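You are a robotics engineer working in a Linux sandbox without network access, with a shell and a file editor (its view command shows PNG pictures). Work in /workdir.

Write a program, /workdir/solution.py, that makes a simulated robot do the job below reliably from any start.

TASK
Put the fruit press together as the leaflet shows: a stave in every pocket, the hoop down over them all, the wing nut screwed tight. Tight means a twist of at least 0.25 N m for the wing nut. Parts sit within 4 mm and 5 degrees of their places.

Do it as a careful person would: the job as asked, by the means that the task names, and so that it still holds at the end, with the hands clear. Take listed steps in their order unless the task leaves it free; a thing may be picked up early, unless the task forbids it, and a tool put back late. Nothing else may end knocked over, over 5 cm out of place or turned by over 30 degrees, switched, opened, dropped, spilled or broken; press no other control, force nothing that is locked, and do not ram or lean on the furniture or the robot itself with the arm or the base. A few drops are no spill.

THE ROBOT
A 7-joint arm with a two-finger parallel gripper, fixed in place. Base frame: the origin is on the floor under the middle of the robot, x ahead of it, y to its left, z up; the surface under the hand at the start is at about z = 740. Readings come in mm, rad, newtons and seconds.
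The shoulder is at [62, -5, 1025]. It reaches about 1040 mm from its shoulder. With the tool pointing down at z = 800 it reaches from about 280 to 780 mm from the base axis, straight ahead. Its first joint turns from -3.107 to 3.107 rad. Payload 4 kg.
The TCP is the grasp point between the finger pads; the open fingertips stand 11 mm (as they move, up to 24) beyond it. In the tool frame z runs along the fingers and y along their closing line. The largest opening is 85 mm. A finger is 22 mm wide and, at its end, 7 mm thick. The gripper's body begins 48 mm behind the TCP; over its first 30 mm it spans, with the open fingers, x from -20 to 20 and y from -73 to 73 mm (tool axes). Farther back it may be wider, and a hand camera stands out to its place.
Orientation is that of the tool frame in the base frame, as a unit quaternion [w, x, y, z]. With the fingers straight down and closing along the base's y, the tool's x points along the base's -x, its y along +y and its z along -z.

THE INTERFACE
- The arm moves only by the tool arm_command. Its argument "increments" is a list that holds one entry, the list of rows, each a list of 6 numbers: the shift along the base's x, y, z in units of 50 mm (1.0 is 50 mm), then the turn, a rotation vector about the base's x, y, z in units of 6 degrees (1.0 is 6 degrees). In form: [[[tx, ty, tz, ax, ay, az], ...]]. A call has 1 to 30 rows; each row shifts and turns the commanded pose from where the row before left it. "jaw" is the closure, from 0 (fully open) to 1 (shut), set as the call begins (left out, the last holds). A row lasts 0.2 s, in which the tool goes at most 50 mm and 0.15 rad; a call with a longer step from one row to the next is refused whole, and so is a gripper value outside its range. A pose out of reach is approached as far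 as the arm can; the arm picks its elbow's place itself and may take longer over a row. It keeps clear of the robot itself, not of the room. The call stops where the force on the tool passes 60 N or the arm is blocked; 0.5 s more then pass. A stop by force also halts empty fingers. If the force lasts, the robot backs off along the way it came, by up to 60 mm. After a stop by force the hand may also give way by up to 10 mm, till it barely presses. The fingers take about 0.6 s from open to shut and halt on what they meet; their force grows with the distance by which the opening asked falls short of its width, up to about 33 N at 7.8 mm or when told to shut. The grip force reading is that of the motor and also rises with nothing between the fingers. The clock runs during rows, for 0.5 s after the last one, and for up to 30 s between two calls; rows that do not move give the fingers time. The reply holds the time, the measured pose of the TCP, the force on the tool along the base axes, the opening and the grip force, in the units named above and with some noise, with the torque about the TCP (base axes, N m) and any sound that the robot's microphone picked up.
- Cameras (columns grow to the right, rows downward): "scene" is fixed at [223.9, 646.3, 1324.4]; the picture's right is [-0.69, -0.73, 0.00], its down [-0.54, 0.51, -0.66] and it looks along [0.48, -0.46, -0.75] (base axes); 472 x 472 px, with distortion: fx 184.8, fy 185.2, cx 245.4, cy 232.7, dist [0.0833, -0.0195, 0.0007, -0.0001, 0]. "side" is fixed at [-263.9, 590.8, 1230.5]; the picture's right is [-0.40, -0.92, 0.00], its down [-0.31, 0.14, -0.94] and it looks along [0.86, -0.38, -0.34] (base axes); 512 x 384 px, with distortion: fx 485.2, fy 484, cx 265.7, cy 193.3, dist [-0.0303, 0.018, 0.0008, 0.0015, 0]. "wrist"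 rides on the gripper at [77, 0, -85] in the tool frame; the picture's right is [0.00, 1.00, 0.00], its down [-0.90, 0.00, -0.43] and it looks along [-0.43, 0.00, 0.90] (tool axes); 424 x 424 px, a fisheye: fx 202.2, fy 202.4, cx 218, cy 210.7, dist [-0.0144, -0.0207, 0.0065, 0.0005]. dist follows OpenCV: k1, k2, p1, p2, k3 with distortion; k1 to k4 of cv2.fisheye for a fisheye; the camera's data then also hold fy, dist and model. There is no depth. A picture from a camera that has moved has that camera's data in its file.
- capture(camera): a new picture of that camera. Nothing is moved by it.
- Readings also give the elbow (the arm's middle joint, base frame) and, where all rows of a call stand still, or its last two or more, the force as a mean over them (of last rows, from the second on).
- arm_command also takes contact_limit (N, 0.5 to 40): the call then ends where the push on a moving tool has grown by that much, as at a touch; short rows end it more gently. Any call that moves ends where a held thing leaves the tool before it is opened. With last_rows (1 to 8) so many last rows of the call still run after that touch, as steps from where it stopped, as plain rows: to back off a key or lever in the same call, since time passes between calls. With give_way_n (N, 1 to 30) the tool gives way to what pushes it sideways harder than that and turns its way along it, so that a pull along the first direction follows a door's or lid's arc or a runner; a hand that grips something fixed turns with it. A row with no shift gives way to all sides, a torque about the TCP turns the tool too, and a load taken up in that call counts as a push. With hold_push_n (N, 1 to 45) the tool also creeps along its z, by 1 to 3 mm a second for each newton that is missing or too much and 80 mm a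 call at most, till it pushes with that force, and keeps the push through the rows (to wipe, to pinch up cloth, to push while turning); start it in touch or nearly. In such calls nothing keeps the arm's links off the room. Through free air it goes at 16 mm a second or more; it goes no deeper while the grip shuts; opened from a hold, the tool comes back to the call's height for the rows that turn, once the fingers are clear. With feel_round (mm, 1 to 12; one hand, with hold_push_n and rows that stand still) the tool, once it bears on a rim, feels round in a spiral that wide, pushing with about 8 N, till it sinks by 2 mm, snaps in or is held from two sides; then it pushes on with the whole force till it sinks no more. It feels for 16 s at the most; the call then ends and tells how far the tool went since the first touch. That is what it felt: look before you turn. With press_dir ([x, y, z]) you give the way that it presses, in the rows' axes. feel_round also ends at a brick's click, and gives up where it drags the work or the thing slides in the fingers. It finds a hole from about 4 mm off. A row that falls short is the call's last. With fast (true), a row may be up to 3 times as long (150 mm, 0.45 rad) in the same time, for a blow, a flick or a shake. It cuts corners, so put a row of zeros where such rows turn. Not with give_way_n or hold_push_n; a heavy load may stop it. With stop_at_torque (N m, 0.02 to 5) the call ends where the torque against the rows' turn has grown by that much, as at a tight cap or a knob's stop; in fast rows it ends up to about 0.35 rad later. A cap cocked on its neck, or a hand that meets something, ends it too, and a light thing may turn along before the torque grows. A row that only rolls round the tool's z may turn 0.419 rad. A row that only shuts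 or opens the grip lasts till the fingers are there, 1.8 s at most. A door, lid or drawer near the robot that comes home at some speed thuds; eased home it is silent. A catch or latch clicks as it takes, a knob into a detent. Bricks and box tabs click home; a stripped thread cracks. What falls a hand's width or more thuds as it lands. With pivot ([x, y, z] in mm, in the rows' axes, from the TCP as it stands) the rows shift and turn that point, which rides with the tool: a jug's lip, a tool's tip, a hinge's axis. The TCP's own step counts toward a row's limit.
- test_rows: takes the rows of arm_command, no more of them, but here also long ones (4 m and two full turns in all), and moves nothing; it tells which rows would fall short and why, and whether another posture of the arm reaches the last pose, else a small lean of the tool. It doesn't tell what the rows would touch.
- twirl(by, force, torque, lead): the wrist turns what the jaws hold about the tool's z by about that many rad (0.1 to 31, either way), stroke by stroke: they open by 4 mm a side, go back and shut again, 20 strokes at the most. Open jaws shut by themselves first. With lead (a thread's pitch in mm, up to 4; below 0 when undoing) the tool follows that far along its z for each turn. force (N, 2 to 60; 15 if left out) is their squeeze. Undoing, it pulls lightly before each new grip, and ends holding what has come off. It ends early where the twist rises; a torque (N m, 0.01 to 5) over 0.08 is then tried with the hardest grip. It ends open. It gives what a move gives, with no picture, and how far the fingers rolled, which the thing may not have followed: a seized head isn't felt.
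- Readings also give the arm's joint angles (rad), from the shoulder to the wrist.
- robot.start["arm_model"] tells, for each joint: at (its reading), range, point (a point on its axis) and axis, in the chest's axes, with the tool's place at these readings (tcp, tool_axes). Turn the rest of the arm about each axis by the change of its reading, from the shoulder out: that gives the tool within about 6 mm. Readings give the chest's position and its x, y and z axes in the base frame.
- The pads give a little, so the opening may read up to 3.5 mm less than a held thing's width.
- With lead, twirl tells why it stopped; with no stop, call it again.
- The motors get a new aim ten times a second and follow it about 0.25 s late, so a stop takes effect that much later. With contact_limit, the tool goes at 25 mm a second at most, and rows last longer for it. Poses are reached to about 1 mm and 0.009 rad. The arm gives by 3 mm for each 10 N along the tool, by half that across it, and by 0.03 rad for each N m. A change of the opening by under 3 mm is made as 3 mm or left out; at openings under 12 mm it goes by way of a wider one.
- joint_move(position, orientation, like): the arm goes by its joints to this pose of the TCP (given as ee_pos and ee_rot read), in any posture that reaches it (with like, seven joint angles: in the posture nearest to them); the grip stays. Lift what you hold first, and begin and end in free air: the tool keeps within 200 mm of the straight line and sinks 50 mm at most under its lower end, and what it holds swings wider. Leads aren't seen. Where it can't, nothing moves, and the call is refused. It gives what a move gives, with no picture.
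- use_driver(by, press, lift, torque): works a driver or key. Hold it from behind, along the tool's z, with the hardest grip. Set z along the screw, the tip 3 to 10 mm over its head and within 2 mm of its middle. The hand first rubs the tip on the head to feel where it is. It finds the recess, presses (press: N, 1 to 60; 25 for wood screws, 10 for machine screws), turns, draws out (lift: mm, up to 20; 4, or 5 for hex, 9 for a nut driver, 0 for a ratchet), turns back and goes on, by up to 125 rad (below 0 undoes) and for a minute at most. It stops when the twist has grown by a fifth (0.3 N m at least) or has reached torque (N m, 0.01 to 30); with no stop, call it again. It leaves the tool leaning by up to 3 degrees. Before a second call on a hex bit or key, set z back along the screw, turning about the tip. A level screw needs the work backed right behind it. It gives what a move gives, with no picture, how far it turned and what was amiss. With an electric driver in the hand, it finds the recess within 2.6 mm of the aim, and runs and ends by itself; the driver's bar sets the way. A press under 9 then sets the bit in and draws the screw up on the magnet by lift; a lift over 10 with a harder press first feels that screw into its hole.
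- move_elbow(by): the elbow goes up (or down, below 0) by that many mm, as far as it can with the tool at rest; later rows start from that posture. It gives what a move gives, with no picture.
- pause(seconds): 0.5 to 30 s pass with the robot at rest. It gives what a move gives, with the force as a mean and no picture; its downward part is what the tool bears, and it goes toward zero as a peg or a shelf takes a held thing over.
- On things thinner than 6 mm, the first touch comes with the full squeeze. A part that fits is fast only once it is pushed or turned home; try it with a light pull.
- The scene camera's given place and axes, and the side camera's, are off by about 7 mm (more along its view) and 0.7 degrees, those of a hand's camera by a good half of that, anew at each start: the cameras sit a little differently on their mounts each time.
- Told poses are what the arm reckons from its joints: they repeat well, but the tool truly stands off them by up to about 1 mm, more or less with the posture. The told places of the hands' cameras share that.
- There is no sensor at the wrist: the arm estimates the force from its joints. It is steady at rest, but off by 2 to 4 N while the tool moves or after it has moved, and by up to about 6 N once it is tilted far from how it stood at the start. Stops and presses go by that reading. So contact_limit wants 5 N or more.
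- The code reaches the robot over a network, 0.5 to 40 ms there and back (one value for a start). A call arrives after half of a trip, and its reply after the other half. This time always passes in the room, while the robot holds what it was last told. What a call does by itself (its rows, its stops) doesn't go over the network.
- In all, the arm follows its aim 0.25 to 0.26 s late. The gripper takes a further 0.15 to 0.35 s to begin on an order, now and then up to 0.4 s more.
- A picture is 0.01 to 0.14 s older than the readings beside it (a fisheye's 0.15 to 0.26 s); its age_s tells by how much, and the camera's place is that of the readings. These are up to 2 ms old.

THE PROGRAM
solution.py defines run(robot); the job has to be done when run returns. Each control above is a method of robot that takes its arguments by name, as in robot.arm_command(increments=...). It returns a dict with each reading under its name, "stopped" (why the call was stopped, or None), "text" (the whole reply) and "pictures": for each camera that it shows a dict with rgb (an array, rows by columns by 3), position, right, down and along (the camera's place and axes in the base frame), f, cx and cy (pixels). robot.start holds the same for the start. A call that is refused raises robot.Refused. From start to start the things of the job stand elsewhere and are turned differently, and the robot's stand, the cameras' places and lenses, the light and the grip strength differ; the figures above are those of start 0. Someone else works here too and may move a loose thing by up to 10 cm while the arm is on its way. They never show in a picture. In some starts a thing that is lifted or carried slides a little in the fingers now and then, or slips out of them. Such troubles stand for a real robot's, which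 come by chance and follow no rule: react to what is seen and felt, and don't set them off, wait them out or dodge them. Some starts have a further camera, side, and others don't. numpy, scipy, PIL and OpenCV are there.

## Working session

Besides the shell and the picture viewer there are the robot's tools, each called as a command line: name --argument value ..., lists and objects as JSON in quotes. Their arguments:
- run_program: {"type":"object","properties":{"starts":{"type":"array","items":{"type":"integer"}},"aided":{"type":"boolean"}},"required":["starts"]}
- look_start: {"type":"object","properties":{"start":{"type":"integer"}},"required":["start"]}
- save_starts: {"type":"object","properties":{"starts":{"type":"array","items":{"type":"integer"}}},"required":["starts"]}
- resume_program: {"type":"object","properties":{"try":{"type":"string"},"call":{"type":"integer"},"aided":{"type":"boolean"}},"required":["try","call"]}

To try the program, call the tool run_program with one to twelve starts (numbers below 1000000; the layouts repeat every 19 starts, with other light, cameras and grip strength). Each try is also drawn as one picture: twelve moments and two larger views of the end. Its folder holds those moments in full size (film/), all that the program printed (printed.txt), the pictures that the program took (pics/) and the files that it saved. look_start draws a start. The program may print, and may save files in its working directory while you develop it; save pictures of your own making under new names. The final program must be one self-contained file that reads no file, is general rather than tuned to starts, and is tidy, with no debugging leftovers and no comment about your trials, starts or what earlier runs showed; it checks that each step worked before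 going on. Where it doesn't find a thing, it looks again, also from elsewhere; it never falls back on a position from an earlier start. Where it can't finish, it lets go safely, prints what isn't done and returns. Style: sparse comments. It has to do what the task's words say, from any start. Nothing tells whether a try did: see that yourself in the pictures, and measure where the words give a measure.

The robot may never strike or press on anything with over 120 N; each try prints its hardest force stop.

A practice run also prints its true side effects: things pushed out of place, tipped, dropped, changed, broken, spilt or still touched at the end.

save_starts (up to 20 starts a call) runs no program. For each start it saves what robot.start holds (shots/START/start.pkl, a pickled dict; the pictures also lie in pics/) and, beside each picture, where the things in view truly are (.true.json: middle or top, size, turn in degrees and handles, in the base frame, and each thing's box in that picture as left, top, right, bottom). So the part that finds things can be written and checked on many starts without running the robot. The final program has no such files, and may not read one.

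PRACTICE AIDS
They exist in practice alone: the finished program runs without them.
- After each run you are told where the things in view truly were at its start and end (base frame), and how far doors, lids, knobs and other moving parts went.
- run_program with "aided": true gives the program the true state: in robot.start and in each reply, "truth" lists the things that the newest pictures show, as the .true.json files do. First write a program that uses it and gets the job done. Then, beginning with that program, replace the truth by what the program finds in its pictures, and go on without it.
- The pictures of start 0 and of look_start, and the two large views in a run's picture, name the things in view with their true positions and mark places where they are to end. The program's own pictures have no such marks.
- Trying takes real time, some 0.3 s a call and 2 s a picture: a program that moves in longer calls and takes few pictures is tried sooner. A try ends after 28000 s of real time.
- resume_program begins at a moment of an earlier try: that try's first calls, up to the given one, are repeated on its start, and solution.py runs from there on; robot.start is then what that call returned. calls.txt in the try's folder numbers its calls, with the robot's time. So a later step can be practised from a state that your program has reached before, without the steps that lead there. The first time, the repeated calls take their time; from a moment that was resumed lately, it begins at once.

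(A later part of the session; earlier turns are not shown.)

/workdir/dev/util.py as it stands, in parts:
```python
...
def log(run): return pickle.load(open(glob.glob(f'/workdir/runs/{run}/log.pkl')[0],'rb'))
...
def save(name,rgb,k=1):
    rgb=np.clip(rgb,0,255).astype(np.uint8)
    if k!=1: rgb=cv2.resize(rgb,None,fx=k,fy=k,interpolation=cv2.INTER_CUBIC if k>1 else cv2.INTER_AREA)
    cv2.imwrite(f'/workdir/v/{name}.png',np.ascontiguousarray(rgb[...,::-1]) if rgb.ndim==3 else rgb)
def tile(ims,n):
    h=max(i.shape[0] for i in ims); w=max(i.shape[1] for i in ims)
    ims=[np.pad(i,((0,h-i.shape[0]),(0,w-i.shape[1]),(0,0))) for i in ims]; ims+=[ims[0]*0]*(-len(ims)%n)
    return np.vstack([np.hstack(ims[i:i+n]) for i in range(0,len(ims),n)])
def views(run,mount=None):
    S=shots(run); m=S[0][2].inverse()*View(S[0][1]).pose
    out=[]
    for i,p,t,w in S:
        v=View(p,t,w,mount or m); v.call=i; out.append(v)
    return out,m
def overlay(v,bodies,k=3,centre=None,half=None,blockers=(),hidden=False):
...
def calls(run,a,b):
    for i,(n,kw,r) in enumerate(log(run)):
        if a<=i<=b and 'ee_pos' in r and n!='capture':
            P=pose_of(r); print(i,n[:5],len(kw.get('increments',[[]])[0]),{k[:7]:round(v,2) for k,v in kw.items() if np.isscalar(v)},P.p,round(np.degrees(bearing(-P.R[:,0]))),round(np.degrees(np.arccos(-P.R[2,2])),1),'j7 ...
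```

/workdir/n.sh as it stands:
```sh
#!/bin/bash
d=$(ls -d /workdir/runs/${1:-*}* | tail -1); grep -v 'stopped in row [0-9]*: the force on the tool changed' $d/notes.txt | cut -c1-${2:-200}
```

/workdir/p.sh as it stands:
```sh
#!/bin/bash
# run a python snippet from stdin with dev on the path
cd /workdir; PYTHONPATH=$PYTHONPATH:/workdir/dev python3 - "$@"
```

run_program --starts '[10,15,1,3,16,17,18,0]' --aided true

```text
start 10: the program ran to its end; ended at 1082 s after 564 calls; force stops 0; side effects: none; picture: runs/017_start10/film.png
truly, at the start (base frame, mm): oak stave middle [286.0, 580.0, 800.0], turned -60.0 degrees; oak stave middle [308.0, 542.0, 800.0], turned -60.0 degrees; oak stave middle [330.0, 504.0, 800.0], turned -60.0 degrees; oak stave middle [353.0, 466.0, 800.0], turned -60.0 degrees; oak stave middle [375.0, 428.0, 800.0], turned -60.0 degrees; oak stave middle [338.0, 610.0, 800.0], turned -60.0 degrees; oak stave middle [360.0, 572.0, 800.0], turned -60.0 degrees; oak stave middle [382.0, 534.0, 800.0], turned -60.0 degrees; oak stave middle [404.0, 496.0, 800.0], turned -60.0 degrees; oak stave middle [427.0, 458.0, 800.0], turned -60.0 degrees; strainer disc middle [640.0, 206.0, 748.0], turned 54.0 degrees; press plate middle [800.0, 45.0, 757.0], turned -113.0 degrees; spacer block middle [461.0, 309.0, 768.0], turned 148.0 degrees; thrust washer middle [539.0, 435.0, 745.0], turned 46.0 degrees; top hoop middle [922.0, 211.0, 748.0], turned -163.0 degrees; wing nut middle [481.0, 603.0, 753.0], turned 33.0 degrees
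truly, at the end (base frame, mm): oak stave middle [592.0, 404.0, 823.0], turned 9.0 degrees; oak stave middle [560.0, 388.0, 823.0], turned -135.0 degrees; oak stave middle [544.0, 355.0, 823.0], turned -99.0 degrees; oak stave middle [575.0, 295.0, 823.0], turned -27.0 degrees; oak stave middle [549.0, 320.0, 823.0], turned -63.0 degrees; oak stave middle [653.0, 374.0, 823.0], turned -63.0 degrees; oak stave middle [627.0, 398.0, 823.0], turned 153.0 degrees; oak stave middle [658.0, 337.0, 823.0], turned -99.0 degrees; oak stave middle [642.0, 306.0, 823.0], turned 45.0 degrees; oak stave middle [610.0, 289.0, 823.0], turned -171.0 degrees; strainer disc middle [601.0, 346.0, 800.0], turned 51.0 degrees; press plate middle [601.0, 346.0, 825.0], turned -70.0 degrees; spacer block middle [601.0, 347.0, 870.0], turned 121.0 degrees; thrust washer middle [600.0, 346.0, 903.0], turned 55.0 degrees; top hoop middle [601.0, 347.0, 870.0], turned -98.0 degrees; wing nut middle [601.0, 347.0, 921.0], turned 19.0 degrees
hoop: the arm stopped: the held thing left the tool; the commanded pose is now the measured one
The press is put together.
calls 564 real 906 s cpu 42 s

start 15: the program ran to its end; ended at 1047 s after 519 calls; force stops 0; side effects: none; picture: runs/017_start15/film.png
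truly, at the start (base frame, mm): oak stave middle [389.0, -51.0, 800.0], turned -81.0 degrees; oak stave middle [396.0, -95.0, 800.0], turned -81.0 degrees; oak stave middle [403.0, -138.0, 800.0], turned -81.0 degrees; oak stave middle [411.0, -181.0, 800.0], turned -81.0 degrees; oak stave middle [418.0, -225.0, 800.0], turned -81.0 degrees; oak stave middle [449.0, -41.0, 800.0], turned -81.0 degrees; oak stave middle [456.0, -85.0, 800.0], turned -81.0 degrees; oak stave middle [463.0, -128.0, 800.0], turned -81.0 degrees; oak stave middle [470.0, -172.0, 800.0], turned -81.0 degrees; oak stave middle [477.0, -215.0, 800.0], turned -81.0 degrees; strainer disc middle [397.0, -681.0, 748.0], turned 1.0 degrees; press plate middle [430.0, -371.0, 757.0], turned 70.0 degrees; spacer block middle [639.0, -424.0, 768.0], turned 9.0 degrees; thrust washer middle [644.0, -170.0, 745.0], turned -26.0 degrees; top hoop middle [641.0, -573.0, 748.0], turned -58.0 degrees; wing nut middle [553.0, -46.0, 753.0], turned -126.0 degrees
truly, at the end (base frame, mm): oak stave middle [515.0, -312.0, 823.0], turned -108.0 degrees; oak stave middle [536.0, -284.0, 823.0], turned -144.0 degrees; oak stave middle [515.0, -348.0, 823.0], turned -72.0 degrees; oak stave middle [536.0, -377.0, 823.0], turned -36.0 degrees; oak stave middle [570.0, -388.0, 823.0], turned 0.0 degrees; oak stave middle [570.0, -272.0, 823.0], turned 0.0 degrees; oak stave middle [604.0, -283.0, 823.0], turned 144.0 degrees; oak stave middle [625.0, -312.0, 823.0], turned -72.0 degrees; oak stave middle [604.0, -377.0, 823.0], turned -144.0 degrees; oak stave middle [625.0, -348.0, 823.0], turned -108.0 degrees; strainer disc middle [571.0, -330.0, 800.0], turned 61.0 degrees; press plate middle [569.0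, -330.0, 825.0], turned 58.0 degrees; spacer block middle [571.0, -330.0, 870.0], turned 9.0 degrees; thrust washer middle [570.0, -330.0, 903.0], turned -50.0 degrees; top hoop middle [569.0, -330.0, 870.0], turned -23.0 degrees; wing nut middle [570.0, -330.0, 921.0], turned 154.0 degrees
The press is put together.
calls 519 real 823 s cpu 42 s

start 1: the program ran to its end; ended at 1002 s after 493 calls; force stops 0; side effects: none; picture: runs/017_start1/film.png
truly, at the start (base frame, mm): oak stave middle [460.0, 499.0, 800.0], turned -72.0 degrees; oak stave middle [474.0, 457.0, 800.0], turned -72.0 degrees; oak stave middle [487.0, 415.0, 800.0], turned -72.0 degrees; oak stave middle [501.0, 373.0, 800.0], turned -72.0 degrees; oak stave middle [514.0, 331.0, 800.0], turned -72.0 degrees; oak stave middle [517.0, 517.0, 800.0], turned -72.0 degrees; oak stave middle [531.0, 475.0, 800.0], turned -72.0 degrees; oak stave middle [544.0, 433.0, 800.0], turned -72.0 degrees; oak stave middle [558.0, 392.0, 800.0], turned -72.0 degrees; oak stave middle [571.0, 350.0, 800.0], turned -72.0 degrees; strainer disc middle [581.0, -10.0, 748.0], turned 130.0 degrees; press plate middle [809.0, -50.0, 757.0], turned -42.0 degrees; spacer block middle [530.0, 97.0, 768.0], turned -172.0 degrees; thrust washer middle [766.0, 138.0, 745.0], turned 79.0 degrees; top hoop middle [1009.0, 99.0, 748.0], turned 120.0 degrees; wing nut middle [429.0, 279.0, 753.0], turned 134.0 degrees
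truly, at the end (base frame, mm): oak stave middle [677.0, 200.0, 823.0], turned 45.0 degrees; oak stave middle [596.0, 282.0, 823.0], turned -135.0 degrees; oak stave middle [610.0, 189.0, 823.0], turned -27.0 degrees; oak stave middle [579.0, 249.0, 823.0], turned -99.0 degrees; oak stave middle [585.0, 214.0, 823.0], turned -63.0 degrees; oak stave middle [688.0, 267.0, 823.0], turned -63.0 degrees; oak stave middle [693.0, 232.0, 823.0], turned -99.0 degrees; oak stave middle [663.0, 292.0, 823.0], turned -27.0 degrees; oak stave middle [628.0, 298.0, 823.0], turned -171.0 degrees; oak stave middle [645.0, 184.0, 823.0], turned 9.0 degrees; strainer disc middle [636.0, 241.0, 800.0], turned 127.0 degrees; press plate middle [637.0, 240.0, 825.0], turned 3.0 degrees; spacer block middle [637.0, 241.0, 870.0], turned -163.0 degrees; thrust washer middle [636.0, 241.0, 903.0], turned 89.0 degrees; top hoop middle [637.0, 241.0, 870.0], turned -178.0 degrees; wing nut middle [636.0, 241.0, 921.0], turned 148.0 degrees
The press is put together.
calls 493 real 803 s cpu 39 s

start 3: the program ran to its end; ended at 1104 s after 560 calls; force stops 0; side effects: none; picture: runs/017_start3/film.png
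truly, at the start (base frame, mm): oak stave middle [401.0, 468.0, 800.0], turned -56.0 degrees; oak stave middle [426.0, 431.0, 800.0], turned -56.0 degrees; oak stave middle [450.0, 395.0, 800.0], turned -56.0 degrees; oak stave middle [475.0, 359.0, 800.0], turned -56.0 degrees; oak stave middle [500.0, 322.0, 800.0], turned -56.0 degrees; oak stave middle [450.0, 502.0, 800.0], turned -56.0 degrees; oak stave middle [475.0, 465.0, 800.0], turned -56.0 degrees; oak stave middle [500.0, 429.0, 800.0], turned -56.0 degrees; oak stave middle [525.0, 393.0, 800.0], turned -56.0 degrees; oak stave middle [550.0, 356.0, 800.0], turned -56.0 degrees; strainer disc middle [727.0, 56.0, 748.0], turned -51.0 degrees; press plate middle [831.0, -49.0, 757.0], turned -17.0 degrees; spacer block middle [642.0, -51.0, 768.0], turned -173.0 degrees; thrust washer middle [577.0, 119.0, 745.0], turned 110.0 degrees; top hoop middle [973.0, 81.0, 748.0], turned -175.0 degrees; wing nut middle [417.0, 250.0, 753.0], turned 152.0 degrees
truly, at the end (base frame, mm): oak stave middle [645.0, 184.0, 823.0], turned -171.0 degrees; oak stave middle [595.0, 281.0, 823.0], turned -135.0 degrees; oak stave middle [610.0, 189.0, 823.0], turned -27.0 degrees; oak stave middle [579.0, 249.0, 823.0], turned -99.0 degrees; oak stave middle [585.0, 214.0, 823.0], turned -63.0 degrees; oak stave middle [688.0, 267.0, 823.0], turned -63.0 degrees; oak stave middle [694.0, 232.0, 823.0], turned -99.0 degrees; oak stave middle [663.0, 292.0, 823.0], turned -27.0 degrees; oak stave middle [678.0, 200.0, 823.0], turned 45.0 degrees; oak stave middle [627.0, 298.0, 823.0], turned -171.0 degrees; strainer disc middle [635.0, 241.0, 800.0], turned -42.0 degrees; press plate middle [636.0, 241.0, 825.0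], turned 36.0 degrees; spacer block middle [637.0, 241.0, 870.0], turned -164.0 degrees; thrust washer middle [635.0, 241.0, 903.0], turned 107.0 degrees; top hoop middle [636.0, 240.0, 870.0], turned -96.0 degrees; wing nut middle [636.0, 241.0, 921.0], turned 66.0 degrees
press plate: the press plate is not where it was
The press is put together.
calls 560 real 933 s cpu 42 s

start 16: the program ran to its end; ended at 434 s after 229 calls; force stops 0; side effects: fp stave is still touched; picture: runs/017_start16/film.png
truly, at the start (base frame, mm): oak stave middle [252.0, 474.0, 800.0], turned -50.0 degrees; oak stave middle [281.0, 440.0, 800.0], turned -50.0 degrees; oak stave middle [309.0, 407.0, 800.0], turned -50.0 degrees; oak stave middle [337.0, 373.0, 800.0], turned -50.0 degrees; oak stave middle [366.0, 339.0, 800.0], turned -50.0 degrees; oak stave middle [298.0, 512.0, 800.0], turned -50.0 degrees; oak stave middle [326.0, 479.0, 800.0], turned -50.0 degrees; oak stave middle [355.0, 445.0, 800.0], turned -50.0 degrees; oak stave middle [383.0, 411.0, 800.0], turned -50.0 degrees; oak stave middle [411.0, 378.0, 800.0], turned -50.0 degrees; strainer disc middle [446.0, 164.0, 748.0], turned 98.0 degrees; press plate middle [614.0, -76.0, 757.0], turned -60.0 degrees; spacer block middle [475.0, 432.0, 768.0], turned -16.0 degrees; top hoop middle [784.0, 18.0, 748.0], turned -12.0 degrees; wing nut middle [306.0, 295.0, 753.0], turned 146.0 degrees; stave holder middle [332.0, 426.0, 755.0], turned -50.0 degrees
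truly, at the end (base frame, mm): oak stave middle [489.0, 318.0, 880.0], turned -135.0 degrees; oak stave middle [281.0, 440.0, 800.0], turned -50.0 degrees; oak stave middle [309.0, 406.0, 800.0], turned -50.0 degrees; oak stave middle [337.0, 373.0, 800.0], turned -50.0 degrees; oak stave middle [366.0, 339.0, 800.0], turned -50.0 degrees; oak stave middle [582.0, 303.0, 823.0], turned -63.0 degrees; oak stave middle [556.0, 328.0, 823.0], turned -27.0 degrees; oak stave middle [587.0, 267.0, 823.0], turned -99.0 degrees; oak stave middle [521.0, 333.0, 823.0], turned 9.0 degrees; oak stave middle [571.0, 235.0, 823.0], turned 45.0 degrees; strainer disc middle [531.0, 275.0, 800.0], turned 139.0 degrees; press plate middle [530.0, 275.0, 825.0], turned -18.0 degrees; spacer block middle [475.0, 432.0, 768.0], turned -16.0 degrees; thrust washer middle [631.0, 217.0, 745.0], turned -38.0 degrees; top hoop middle [784.0, 18.0, 748.0], turned -12.0 degrees; wing nut middle [306.0, 295.0, 753.0], turned 146.0 degrees
press plate: the arm stopped: stopped in row 2: the held thing left the tool; the commanded pose is now the measured one
stave in pocket 8: the stave does not go home
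EXCEPTION )
    ~~~~~~~~~~~~~~^^
  File "solution.py", line 1210, in free_hand
    for seat in self.spare_seats(self.held):
                ~~~~~~~~~~~~~~~~^^^^^^^^^^^
  File "solution.py", line 1183, in spare_seats
    holder = self.things["holder"].pose
             ~~~~~~~~~~~^^^^^^^^^^
KeyError: 'holder'

calls 229 real 389 s cpu 35 s

start 17: the program ran to its end; ended at 377 s after 186 calls; force stops 0; side effects: fp stave is still touched; picture: runs/017_start17/film.png
truly, at the start (base frame, mm): oak stave middle [379.0, 460.0, 800.0], turned -10.0 degrees; oak stave middle [422.0, 452.0, 800.0], turned -10.0 degrees; oak stave middle [465.0, 444.0, 800.0], turned -10.0 degrees; oak stave middle [509.0, 437.0, 800.0], turned -10.0 degrees; oak stave middle [552.0, 429.0, 800.0], turned -10.0 degrees; oak stave middle [389.0, 519.0, 800.0], turned -10.0 degrees; oak stave middle [432.0, 511.0, 800.0], turned -10.0 degrees; oak stave middle [476.0, 504.0, 800.0], turned -10.0 degrees; oak stave middle [519.0, 496.0, 800.0], turned -10.0 degrees; oak stave middle [562.0, 488.0, 800.0], turned -10.0 degrees; strainer disc middle [635.0, 99.0, 748.0], turned -117.0 degrees; press plate middle [758.0, 9.0, 757.0], turned -24.0 degrees; spacer block middle [524.0, 180.0, 768.0], turned -118.0 degrees; thrust washer middle [873.0, -75.0, 745.0], turned -3.0 degrees; top hoop middle [921.0, 89.0, 748.0], turned -152.0 degrees; wing nut middle [427.0, 296.0, 753.0], turned 142.0 degrees
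truly, at the end (base frame, mm): oak stave middle [379.0, 460.0, 800.0], turned -10.0 degrees; oak stave middle [422.0, 452.0, 800.0], turned -10.0 degrees; oak stave middle [465.0, 445.0, 800.0], turned -10.0 degrees; oak stave middle [509.0, 437.0, 800.0], turned -10.0 degrees; oak stave middle [627.0, 369.0, 823.0], turned -171.0 degrees; oak stave middle [389.0, 519.0, 800.0], turned -10.0 degrees; oak stave middle [676.0, 270.0, 881.0], turned 45.0 degrees; oak stave middle [694.0, 302.0, 823.0], turned 81.0 degrees; oak stave middle [662.0, 363.0, 823.0], turned -27.0 degrees; oak stave middle [688.0, 338.0, 823.0], turned 117.0 degrees; strainer disc middle [636.0, 311.0, 800.0], turned -120.0 degrees; press plate middle [636.0, 310.0, 825.0], turned -3.0 degrees; spacer block middle [524.0, 180.0, 768.0], turned -118.0 degrees; thrust washer middle [873.0, -75.0, 745.0], turned -3.0 degrees; top hoop middle [921.0, 89.0, 748.0], turned -152.0 degrees; wing nut middle [427.0, 296.0, 753.0], turned 142.0 degrees
stave in pocket 3: the stave does not go home
EXCEPTION )
    ~~~~~~~~~~~~~~^^
  File "solution.py", line 1210, in free_hand
    for seat in self.spare_seats(self.held):
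                ~~~~~~~~~~~~~~~~^^^^^^^^^^^
  File "solution.py", line 1183, in spare_seats
    holder = self.things["holder"].pose
             ~~~~~~~~~~~^^^^^^^^^^
KeyError: 'holder'

calls 186 real 345 s cpu 31 s

start 18: the program ran to its end; ended at 620 s after 339 calls; force stops 0; side effects: none; picture: runs/017_start18/film.png
truly, at the start (base frame, mm): oak stave middle [533.0, 391.0, 800.0], turned -64.0 degrees; oak stave middle [553.0, 352.0, 800.0], turned -64.0 degrees; oak stave middle [572.0, 312.0, 800.0], turned -64.0 degrees; oak stave middle [591.0, 273.0, 800.0], turned -64.0 degrees; oak stave middle [611.0, 233.0, 800.0], turned -64.0 degrees; oak stave middle [587.0, 418.0, 800.0], turned -64.0 degrees; oak stave middle [606.0, 378.0, 800.0], turned -64.0 degrees; oak stave middle [626.0, 339.0, 800.0], turned -64.0 degrees; oak stave middle [645.0, 299.0, 800.0], turned -64.0 degrees; oak stave middle [665.0, 260.0, 800.0], turned -64.0 degrees; strainer disc middle [428.0, 9.0, 748.0], turned 5.0 degrees; press plate middle [575.0, -63.0, 757.0], turned -121.0 degrees; spacer block middle [710.0, 58.0, 768.0], turned -41.0 degrees; thrust washer middle [382.0, 212.0, 745.0], turned -46.0 degrees; top hoop middle [753.0, -250.0, 748.0], turned 89.0 degrees; wing nut middle [447.0, 430.0, 753.0], turned -73.0 degrees
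truly, at the end (base frame, mm): oak stave middle [570.0, 12.0, 823.0], turned 0.0 degrees; oak stave middle [536.0, 117.0, 823.0], turned -144.0 degrees; oak stave middle [536.0, 23.0, 823.0], turned -36.0 degrees; oak stave middle [515.0, 87.0, 823.0], turned -108.0 degrees; oak stave middle [614.0, 235.0, 801.0], turned -64.0 degrees; oak stave middle [625.0, 87.0, 823.0], turned -72.0 degrees; oak stave middle [625.0, 52.0, 823.0], turned -108.0 degrees; oak stave middle [605.0, 117.0, 823.0], turned -36.0 degrees; oak stave middle [570.0, 128.0, 823.0], turned 180.0 degrees; oak stave middle [604.0, 23.0, 823.0], turned 36.0 degrees; strainer disc middle [570.0, 69.0, 800.0], turned 5.0 degrees; press plate middle [570.0, 69.0, 825.0], turned -110.0 degrees; spacer block middle [710.0, 58.0, 768.0], turned -41.0 degrees; thrust washer middle [382.0, 212.0, 745.0], turned -46.0 degrees; top hoop middle [753.0, -250.0, 748.0], turned 89.0 degrees; wing nut middle [447.0, 430.0, 753.0], turned -73.0 degrees
stave in pocket 10: the arm stopped: stopped in row 2: the held thing left the tool; the commanded pose is now the measured one
stave in pocket 1: the stave is not to be found
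Stopped: the stave is not to be found. Not done: stave in pocket 1, hoop, spacer, washer, wing nut.
calls 339 real 512 s cpu 51 s

start 0: the program ran to its end; ended at 994 s after 489 calls; force stops 0; side effects: none; picture: runs/017_start0/film.png
truly, at the start (base frame, mm): oak stave middle [274.0, 397.0, 800.0], turned -37.0 degrees; oak stave middle [309.0, 370.0, 800.0], turned -37.0 degrees; oak stave middle [344.0, 344.0, 800.0], turned -37.0 degrees; oak stave middle [379.0, 318.0, 800.0], turned -37.0 degrees; oak stave middle [415.0, 291.0, 800.0], turned -37.0 degrees; oak stave middle [309.0, 445.0, 800.0], turned -37.0 degrees; oak stave middle [345.0, 418.0, 800.0], turned -37.0 degrees; oak stave middle [380.0, 392.0, 800.0], turned -37.0 degrees; oak stave middle [415.0, 366.0, 800.0], turned -37.0 degrees; oak stave middle [450.0, 339.0, 800.0], turned -37.0 degrees; strainer disc middle [464.0, 144.0, 748.0], turned 41.0 degrees; press plate middle [756.0, 0.0, 757.0], turned -144.0 degrees; spacer block middle [887.0, 217.0, 768.0], turned -61.0 degrees; thrust washer middle [575.0, 11.0, 745.0], turned 153.0 degrees; top hoop middle [979.0, 59.0, 748.0], turned -15.0 degrees; wing nut middle [675.0, 127.0, 753.0], turned -147.0 degrees
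truly, at the end (base frame, mm): oak stave middle [610.0, 189.0, 823.0], turned -27.0 degrees; oak stave middle [585.0, 214.0, 823.0], turned -63.0 degrees; oak stave middle [579.0, 250.0, 823.0], turned -99.0 degrees; oak stave middle [596.0, 282.0, 823.0], turned 45.0 degrees; oak stave middle [646.0, 183.0, 823.0], turned 9.0 degrees; oak stave middle [663.0, 292.0, 823.0], turned -27.0 degrees; oak stave middle [628.0, 298.0, 823.0], turned -172.0 degrees; oak stave middle [678.0, 200.0, 823.0], turned 45.0 degrees; oak stave middle [693.0, 231.0, 823.0], turned -99.0 degrees; oak stave middle [688.0, 267.0, 823.0], turned -63.0 degrees; strainer disc middle [637.0, 241.0, 800.0], turned -21.0 degrees; press plate middle [637.0, 240.0, 825.0], turned -123.0 degrees; spacer block middle [637.0, 241.0, 870.0], turned -77.0 degrees; thrust washer middle [637.0, 241.0, 903.0], turned -162.0 degrees; top hoop middle [637.0, 239.0, 870.0], turned 75.0 degrees; wing nut middle [636.0, 241.0, 921.0], turned -161.0 degrees
The press is put together.
calls 489 real 790 s cpu 40 s
```

```bash
cd /workdir; echo ---0; ./n.sh 017_start0 170 | sed -n '/nut sighted/,$p' | head -70; echo ---16; ./n.sh 017_start16 220 | grep -v '^  ' | tail -14; echo ---17; ./n.sh 017_start17 220 | grep -v '^  '| tail -14
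```

```text
---0
[393] nut sighted [-0.45  0.01 10.  ] 0.61 TRUE(tool) [ 0.23 -0.11 -0.73] tilt 0
[399] stroke 9.7 [636.4 240.1 945.7] -1.464 [-0.19, 0.08, -0.03] 29.5
[404] stroke 8.9 [636.3 240.5 944.7] -1.456 [0.07, 0.08, 0.02] 29.5
[409] stroke 8.2 [636.1 240.6 944.9] -1.443 [0.11, 0.18, 0.09] 29.5
[414] stroke 7.4 [636.4 240.6 943.1] -1.442 [0.08, 0.12, 0.0] 29.5
[419] stroke 6.7 [636.2 240.9 942.3] -1.435 [-0.08, 0.17, 0.04] 29.5
[424] stroke 5.9 [636.1 240.8 942. ] -1.426 [-0.05, 0.05, 0.05] 29.5
[429] stroke 5.2 [636.3 240.9 941.6] -1.428 [-0.02, 0.08, 0.03] 29.5
[434] stroke 4.4 [636.4 240.6 940.5] -1.422 [-0.07, 0.12, 0.15] 29.5
[439] stroke 3.7 [636.2 240.8 939.9] -1.424 [0.08, 0.02, 0.03] 29.5
[444] stroke 2.9 [636.6 240.  939.2] -1.424 [-0.02, 0.14, 0.07] 29.5
[449] stroke 2.2 [636.4 240.6 938.3] -1.426 [-0.11, 0.13, 0.15] 29.5
[456] stroke 1.4 [636.3 240.2 936.9] -1.421 [-0.13, 0.17, 0.1] 29.5
[462] stopped: stopped in row 26: the torque grew by the amount asked; the commanded pose is now the measured one
[462] tight? -11.3 [0.26, -0.27, 0.1] 30.0 stopped in row 26: the torque grew by the amount asked; the commanded pose is now the measured one
[463] tight? -11.3 [0.31, -0.31, 0.4] 30.0 None
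[464] tight? -11.6 [-0.05, -0.2, 0.61] 30.0 None
[465] tight? -11.9 [0.24, -0.31, 0.56] 30.0 None
[466] tight? -12.5 [-0.32, 0.13, 0.45] 30.0 None
[467] tight? -12.7 [0.28, -0.34, 0.44] 30.0 None
[468] tight? -13.3 [-0.27, 0.13, 0.5] 30.0 None
[469] tight? -13.8 [0.38, -0.36, 0.71] 30.0 None
[470] tight? -14.3 [-0.02, 0.18, 0.59] 30.0 None
[471] tight? -14.7 [-0.23, 0.16, 0.6] 30.0 None
[472] tight? -15.1 [0.42, -0.39, 0.74] 30.0 None
[473] tight? -15.7 [-0.16, 0.09, 0.71] 30.0 None
[474] tight? -16.0 [-0.24, 0.16, 0.73] 30.4 None
[477] twist 0.83 [0.08, 0.14, 0.05]
[486] nut sighted [-0.52 -0.04 -0.04] 0.59 TRUE(tool) [ 0.32 -0.09 -0.76] tilt 0
[489] DONE
---16
[195] stave in hand [ 2.4  -0.12  1.18] [(array([ 1.67, -0.07,  2.67]), 0.1, 0.7), (array([ 3.86, -0.12,  2.01]), 0.8, 0.72)] TRUE(tool) [ 0.36 -0.5   2.2 ] tilt 0 9.9
[200] stave seated [-0.05  0.06  3.27] [ 0.3 -0.2  1. ]
[203]    sits stave in pocket 3 1 [ 0.21 -0.17 -1.26] 0.1 0.79 TRUE(tool) [-0.14  0.   -2.23] tilt 0
[208] stave in slot 5 seen [-0.35 -1.35  0.  ] 0.73 grip 10 0.0 TRUE(tool) [0.68 0.78 0.5 ] tilt 0
[214]    lifted TRUE(tool) [ 0.58 -0.5   5.8 ] tilt 1
[218] stave in hand [ 4.77 -0.32  2.36] [(array([ 5.18, -0.34,  1.53]), 0.1, 0.76), (array([13.76, -0.37,  2.61]), 4.7, 0.79)] TRUE(tool) [ 0.47 -0.49  8.4 ] tilt 0 9.9
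[223] stave seated [-0.24  0.1   9.47] [-0.5  1.1  0.2]
[224] stave seated [-0.24  0.1   9.47] [-1.2  1.  -0.5]
[225] stave seated [-0.24  0.1   9.47] [-1.3  0.6 -0.7]
[225] TROUBLE stave in pocket 8 the stave does not go home
[227]    truth [('oak stave', [489.0, 318.0, 823.0], 0, -135.0)] tcp [489.  317.5 892.8]
[229] Traceback (most recent call last):
KeyError: 'holder'

---17
[151] stave in hand [-3.26  0.13  2.06] [(array([-4.91,  0.06,  5.15]), 0.4, 0.73), (array([-3.13,  0.11,  4.83]), 0.5, 0.72)] TRUE(tool) [0.05 0.46 0.41] tilt 0 10.1
[156] stave seated [0.23 0.35 0.45] [-2.9 -1.2  2.1]
[159]    sits stave in pocket 7 1 [-0.03 -0.13 -0.77] 0.5 0.64 TRUE(tool) [ 0.6  -0.48 -1.62] tilt 0
[163] stave in slot 9 seen [ 0.84 -0.17  0.  ] 0.77 grip 10 0.0 TRUE(tool) [-0.4  -0.18  0.5 ] tilt 0
[169]    lifted TRUE(tool) [-1.58  0.25 10.79] tilt 0
[173] stave in hand [ 4.23 -0.05  2.22] [(array([ 4.16, -0.05,  2.35]), 0.2, 0.67), (array([10.31,  0.01,  4.78]), 3.8, 0.7)] TRUE(tool) [-1.71  0.42  9.99] tilt 0 10.1
[178] stave seated [ 1.04  0.73 10.54] [-0.4  0.  -0.2]
[180] stave seated [ 1.44  0.61 10.55] [ 0.3 -0.6  1.1]
[182] stave seated [ 0.84  0.93 10.54] [-0.5 -1.   2.4]
[182] TROUBLE stave in pocket 3 the stave does not go home
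[184]    truth [('oak stave', [677.0, 270.0, 823.0], 0, 45.0)] tcp [677.7 270.9 893.9]
[186] Traceback (most recent call last):
KeyError: 'holder'
```

```bash
cd /workdir; ./n.sh 017_start18 200 | sed -n '/left the tool/,$p' | grep -v cand | head -24; ./p.sh <<'E'
from util import *
V,m=views('017_start18')
L=log('017_start18')
k=[i for i,(n,kw,r) in enumerate(L) if 'left the tool' in (r.get('stopped') or '')][0]
calls('017_start18',k-5,k+1)
vs=[v for v in V if v.call>k+3][:3]
save('a',tile([overlay(v,[],3,(614,235,790),60) for v in vs],3))
E
```

```text
[257] stopped: stopped in row 2: the held thing left the tool; the commanded pose is now the measured one
[257] TROUBLE stave in pocket 10 the arm stopped: stopped in row 2: the held thing left the tool; the commanded pose is now the measured one
[259]    truth [('oak stave', [614.0, 235.0, 801.0], 6, -64.0)] tcp [610.2 233.4 911.4]
[270]     stave in slot 1 0.36
[270]     stave in slot 2 0.69
[270]     stave in slot 3 0.34
[270]     stave in slot 4 0.26
[270]     stave in slot 5 0.24
[270]     stave in slot 6 0.36
[270]     stave in slot 7 0.28
[270]     stave in slot 8 0.36
[270]     stave in slot 9 0.38
[270]     stave in slot 10 0.28
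[283] stave in slot 2 seen [-0.8   0.47  0.  ] 0.81 grip 10 0.0 TRUE(tool) [-0.13  0.06  0.5 ] tilt 0
[289]    lifted TRUE(tool) [-0.17  0.32  0.1 ] tilt 0
[293] stave in hand [-3.26  0.18  1.38] [(array([-4.92,  0.24,  4.45]), 0.1, 0.87), (array([-2.11,  0.24,  3.82]), 1.3, 0.91)] TRUE(tool) [-0.92  0.06  0.2 ] tilt 0 9.9
[298] stave seated [0.7  0.25 0.24] [-1.3  0.5  0.4]
[301]    sits stave in pocket 10 1 [-0.2   0.06 -1.  ] 0.5 0.77 TRUE(tool) [-0.34  0.43 -1.95] tilt 0
[337] TROUBLE stave in pocket 1 the stave is not to be found
[339]    truth [('oak stave', [614.0, 235.0, 801.0], 6, -64.0)] tcp [ 357.4 -365.8  934.2]
[339] FAILED the stave is not to be found
253 arm_c 1 {} [610.5 232.9 911.6] -63 0.1 j7 1.63 [-2.6 -0.4  0.2] [ 0.19 -0.31 -0.07] 22.1 
254 arm_c 13 {'contact': 9} [610.4 233.4 861.8] -63 0.1 j7 1.62 [ 0.6 -0.3  0.3] [0.1  0.17 0.1 ] 22.1 
255 arm_c 2 {'jaw': 1.0} [610.4 233.4 861.9] -63 0.1 j7 1.62 [ 0.8 -0.3  0.3] [0.1  0.17 0.1 ] 9.9 
256 arm_c 2 {} [610.4 233.4 864.2] -63 0.1 j7 1.62 [ 0.1 -0.3  0.3] [0.14 0.15 0.11] 9.9 
257 arm_c 2 {} [610.2 233.4 911.4] -63 0.1 j7 1.62 [ 0.5 -0.9  0.8] [ 0.18  0.13 -0.09] 0.0 stopped in row 2: the held thing left the tool; the commande
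258 pause 0 {'seconds': 1.0} [610.3 233.3 911. ] -63 0.1 j7 1.62 [-0.2 -0.8 -0.3] [0.2  0.07 0.07] 0.0 
```

View /workdir/v/a.png

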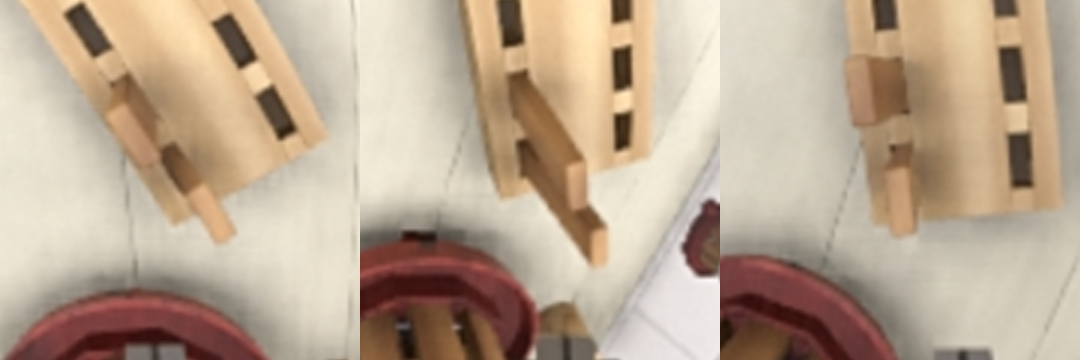

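```bash
cd /workdir; ./p.sh <<'E'
from util import *
print('20'); calls('016_start20',288,298)
print('27'); calls('016_start27',297,304)
print('1');L=log('017_start1')
ks=[i for i,(n,kw,r) in enumerate(L) if kw.get('jaw')==1.0 and abs(r['gripper_width']-18)<2.5]; calls('017_start1',ks[0]-2,ks[0]+4)
E
./n.sh 016_start27 | grep -E "hoop" ; ./n.sh 016_start20 | grep -E "hoop"; for r in 013_start1 013_start3 014_start1 014_start3 016_start16 016_start17 017_start10 017_start16 017_start18; do grep -A2 "TROUBLE.*\(left the tool\|slipped\)" runs/$r/notes.txt | grep -E "TROUBLE|truth" | cut -c1-200 | sed "s/^/$r /"; done
```

```text
20
288 arm_c 2 {'jaw': 0.64} [584.4 213.9 997.3] -63 0.1 j7 1.64 [ 0.1 -1.9  0.1] [0.19 0.   0.01] 29.9 
289 joint 0 {} [959.  138.8 920.1] -144 49.9 j7 0.97 [-0.6  2.1  0.7] [-0.18  0.16 -0.15] 29.9 
290 arm_c 6 {'contact': 14} [959.1 139.2 817.2] -144 50.0 j7 1.14 [-0.5 -0.4  1.1] [0.12 0.12 0.  ] 29.9 
292 arm_c 1 {} [959.6 138.4 817. ] -144 50.0 j7 1.13 [1.2 1.1 0.8] [0.07 0.19 0.11] 29.9 
293 arm_c 12 {'contact': 9} [959.7 138.7 766.5] -144 50.0 j7 1.19 [0.3 1.1 1.4] [-0.01  0.21  0.05] 29.9 
294 arm_c 2 {'jaw': 1.0} [960.1 138.5 767.6] -144 50.1 j7 1.19 [0.6 0.5 3. ] [ 0.    0.16 -0.09] 17.1 
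295 arm_c 2 {} [959.8 139.8 768.1] -144 50.0 j7 1.18 [-0.4  1.5 -1.1] [ 0.11  0.15 -0.04] 17.1 
296 arm_c 2 {} [961.8 138.2 826.9] -144 50.1 j7 1.11 [0.2 1.3 2.4] [-0.01  0.41  0.  ] 17.1 
297 arm_c 5 {} [959.8 138.4 847.1] -144 50.1 j7 1.08 [0.  1.2 0.1] [-0.03  0.26 -0.04] 17.1 
27
297 joint 0 {} [ 788.8 -212.4  960. ] 132 30.0 j7 -0.82 [1.2 1.1 0. ] [ 0.06 -0.16 -0.22] 30.0 
298 arm_c 7 {'contact': 14} [ 789.  -211.5  818.9] 132 30.1 j7 -0.97 [ 1.1 -1.2  1.8] [ 0.46 -0.08 -0.03] 30.0 
300 arm_c 1 {} [ 791.  -211.7  818.6] 132 30.0 j7 -0.96 [ 0.  -0.9  1.2] [ 0.35 -0.19 -0.01] 30.0 
301 arm_c 12 {'contact': 9} [ 790.7 -211.9  768.6] 132 30.1 j7 -1.0 [1.2 0.8 2.6] [ 0.01  0.05 -0.13] 30.0 
302 arm_c 2 {'jaw': 1.0} [ 790.7 -211.9  768.6] 132 30.1 j7 -1.0 [1.2 0.9 2.6] [ 0.01  0.07 -0.14] 0.0 
303 arm_c 2 {'jaw': 0.64} [ 790.7 -211.9  768.6] 132 30.1 j7 -1.0 [1.1 0.9 2.8] [ 0.01  0.07 -0.14] 30.0 
304 arm_c 7 {} [ 791.1 -211.9  849.1] 132 30.2 j7 -0.93 [1.3 0.  0.6] [ 0.2   0.12 -0.31] 30.0 
1
301 arm_c 1 {} [959.6 138.3 815.4] -144 50.0 j7 1.11 [1.6 3.5 0.6] [-0.3   0.29 -0.32] 30.0 
302 arm_c 12 {'contact': 9} [960.3 138.  766.2] -144 50.0 j7 1.17 [1.4 3.2 1.1] [-0.33  0.26 -0.31] 30.0 
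303 arm_c 2 {'jaw': 1.0} [960.6 137.9 767.2] -144 50.2 j7 1.17 [1.5 2.2 2.2] [-0.22  0.2  -0.39] 17.5 
304 arm_c 2 {} [960.2 138.3 767.3] -144 50.0 j7 1.17 [1.4 2.6 0.3] [-0.27  0.19 -0.39] 17.5 
305 arm_c 2 {} [960.9 137.9 823.5] -144 50.0 j7 1.09 [2.4 2.9 2.3] [-0.39  0.65 -0.26] 17.5 
307 arm_c 7 {} [959.4 138.9 997.6] -143 51.6 j7 0.86 [-0.9  4.  -1.5] [-0.23  0.09 -0.6 ] 17.5 
[25]    cand hoop 0.0 [ 748.48 -257.53  740.  ] 0.58 0.71
[299] hoop seen [1.76 0.21 0.  ] 0.68 grip 18.2 30.0 TRUE(tool) [1.27 0.56 1.31] tilt 0
[303] TROUBLE hoop the hoop is not in the fingers
[26]    cand hoop 0.0 [1007.65   99.14  740.  ] 0.59 0.8
[291] hoop seen [ 0.55 -0.07  0.  ] 0.79 grip 18.2 50.0 TRUE(tool) [0.   0.53 0.78] tilt 0
[296] TROUBLE hoop the arm stopped: it fell short
014_start1 [327] TROUBLE hoop the arm stopped: stopped in row 5: the held thing left the tool; the commanded pose is now the measured one
014_start1 [329]    truth [] tcp [960.5 138.9 942.3]
014_start3 [376] TROUBLE wing nut the arm stopped: the held thing left the tool; the commanded pose is now the measured one
014_start3 [378]    truth [('wing nut', [467.0, 289.0, 753.0], 180, 133.0)] tcp [ 461.   258.3 1006.7]
016_start16 [57] TROUBLE press plate the arm stopped: stopped in row 2: the held thing left the tool; the commanded pose is now the measured one
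016_start16 [59]    truth [('press plate', [615.0, -76.0, 757.0], 0, -61.0)] tcp [614.4 -79.4 830.6]
016_start16 [349] TROUBLE spacer the arm stopped: the held thing left the tool; the commanded pose is now the measured one
016_start17 [62] TROUBLE press plate the arm stopped: stopped in row 5: the held thing left the tool; the commanded pose is now the measured one
016_start17 [64]    truth [('press plate', [760.0, 6.0, 757.0], 0, -18.0)] tcp [756.7   6.3 957.4]
017_start10 [305] TROUBLE hoop the arm stopped: the held thing left the tool; the commanded pose is now the measured one
017_start10 [307]    truth [] tcp [ 783.4  296.3 1000.1]
017_start16 [57] TROUBLE press plate the arm stopped: stopped in row 2: the held thing left the tool; the commanded pose is now the measured one
017_start16 [59]    truth [('press plate', [611.0, -77.0, 757.0], 0, -63.0)] tcp [615.  -78.9 832.2]
017_start18 [257] TROUBLE stave in pocket 10 the arm stopped: stopped in row 2: the held thing left the tool; the commanded pose is now the measured one
017_start18 [259]    truth [('oak stave', [614.0, 235.0, 801.0], 6, -64.0)] tcp [610.2 233.4 911.4]
```

```bash
cd /workdir; ./p.sh <<'E'
from util import *
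def track(run,name):
    last=None
    for i,(n,kw,r) in enumerate(log(run)):
        tr=r.get('truth',[]); tr=tr['things'] if isinstance(tr,dict) else tr
        for t in tr:
            if t['name']==name and (n in('capture','start')) and (last is None or norm(np.array(t['centre'])-last)>3):
                last=np.array(t['centre']); print(run,i,name,t['centre'],t['tilt'])
track('016_start27','top hoop'); track('017_start10','top hoop'); track('016_start16','spacer block'); track('017_start3','press plate')
calls('017_start10',302,306)
for run in ['017_start10','014_start3','016_start16']:
    L=log(run)
    for k,(n,kw,r) in enumerate(L):
        if 'left the tool' in (r.get('stopped') or ''):
            j=max(i for i in range(k) if L[i][1].get('jaw')==1.0); print(run,[(L[i][0][:5],L[i][2].get('time')) for i in range(j,k+1)])
E
```

```text
016_start27 0 top hoop [751.0, -259.0, 748.0] 0
016_start27 308 top hoop [759.0, -338.0, 748.0] 0
017_start10 0 top hoop [922.0, 211.0, 748.0] 0
017_start10 303 top hoop [923.0, 212.0, 797.0] 0
017_start10 307 top hoop [840.0, 254.0, 748.0] 0
017_start10 327 top hoop [840.0, 254.0, 798.0] 0
017_start10 331 top hoop [601.0, 347.0, 897.0] 0
017_start10 336 top hoop [602.0, 347.0, 870.0] 0
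016_start16 0 spacer block [475.0, 432.0, 768.0] 0
016_start16 348 spacer block [475.0, 432.0, 796.0] 1
017_start3 0 press plate [831.0, -49.0, 757.0] 0
017_start3 53 press plate [800.0, -114.0, 757.0] 0
017_start3 74 press plate [800.0, -113.0, 807.0] 0
017_start3 78 press plate [636.0, 241.0, 956.0] 0
017_start3 86 press plate [636.0, 241.0, 825.0] 0
302 arm_c 2 {} [880.3 256.3 818.8] -144 29.6 j7 0.5 [ 0.3  0.2 -4.4] [ 0.04 -0.04  0.  ] 18.0 
304 arm_c 6 {} [877.5 255.3 997.7] -143 35.1 j7 0.45 [ 0.1 -0.8 -5.5] [ 0.3  -0.14 -0.05] 18.0 
305 joint 0 {} [ 783.4  296.3 1000.1] -124 33.9 j7 0.83 [-0.9  0.1 -1.5] [-0.01 -0.06 -0.25] 0.0 the held thing left the tool; the commanded pose is now the 
306 pause 0 {'seconds': 1.0} [ 784.7  295.6 1000. ] -124 33.7 j7 0.83 [-0.7  0.8 -1.2] [-0.2  -0.02 -0.28] 0.0 
017_start10 [('arm_c', 578.2), ('arm_c', 579.1), ('arm_c', 580.0), ('captu', None), ('arm_c', 581.9), ('joint', 584.0)]
014_start3 [('arm_c', 706.5), ('arm_c', 707.4), ('arm_c', 708.5), ('captu', None), ('arm_c', 710.6), ('joint', 712.1)]
016_start16 [('arm_c', 143.0), ('arm_c', 143.9), ('arm_c', 145.0)]
016_start16 [('arm_c', 630.3), ('arm_c', 631.2), ('arm_c', 632.1), ('captu', None), ('joint', 632.8)]
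```

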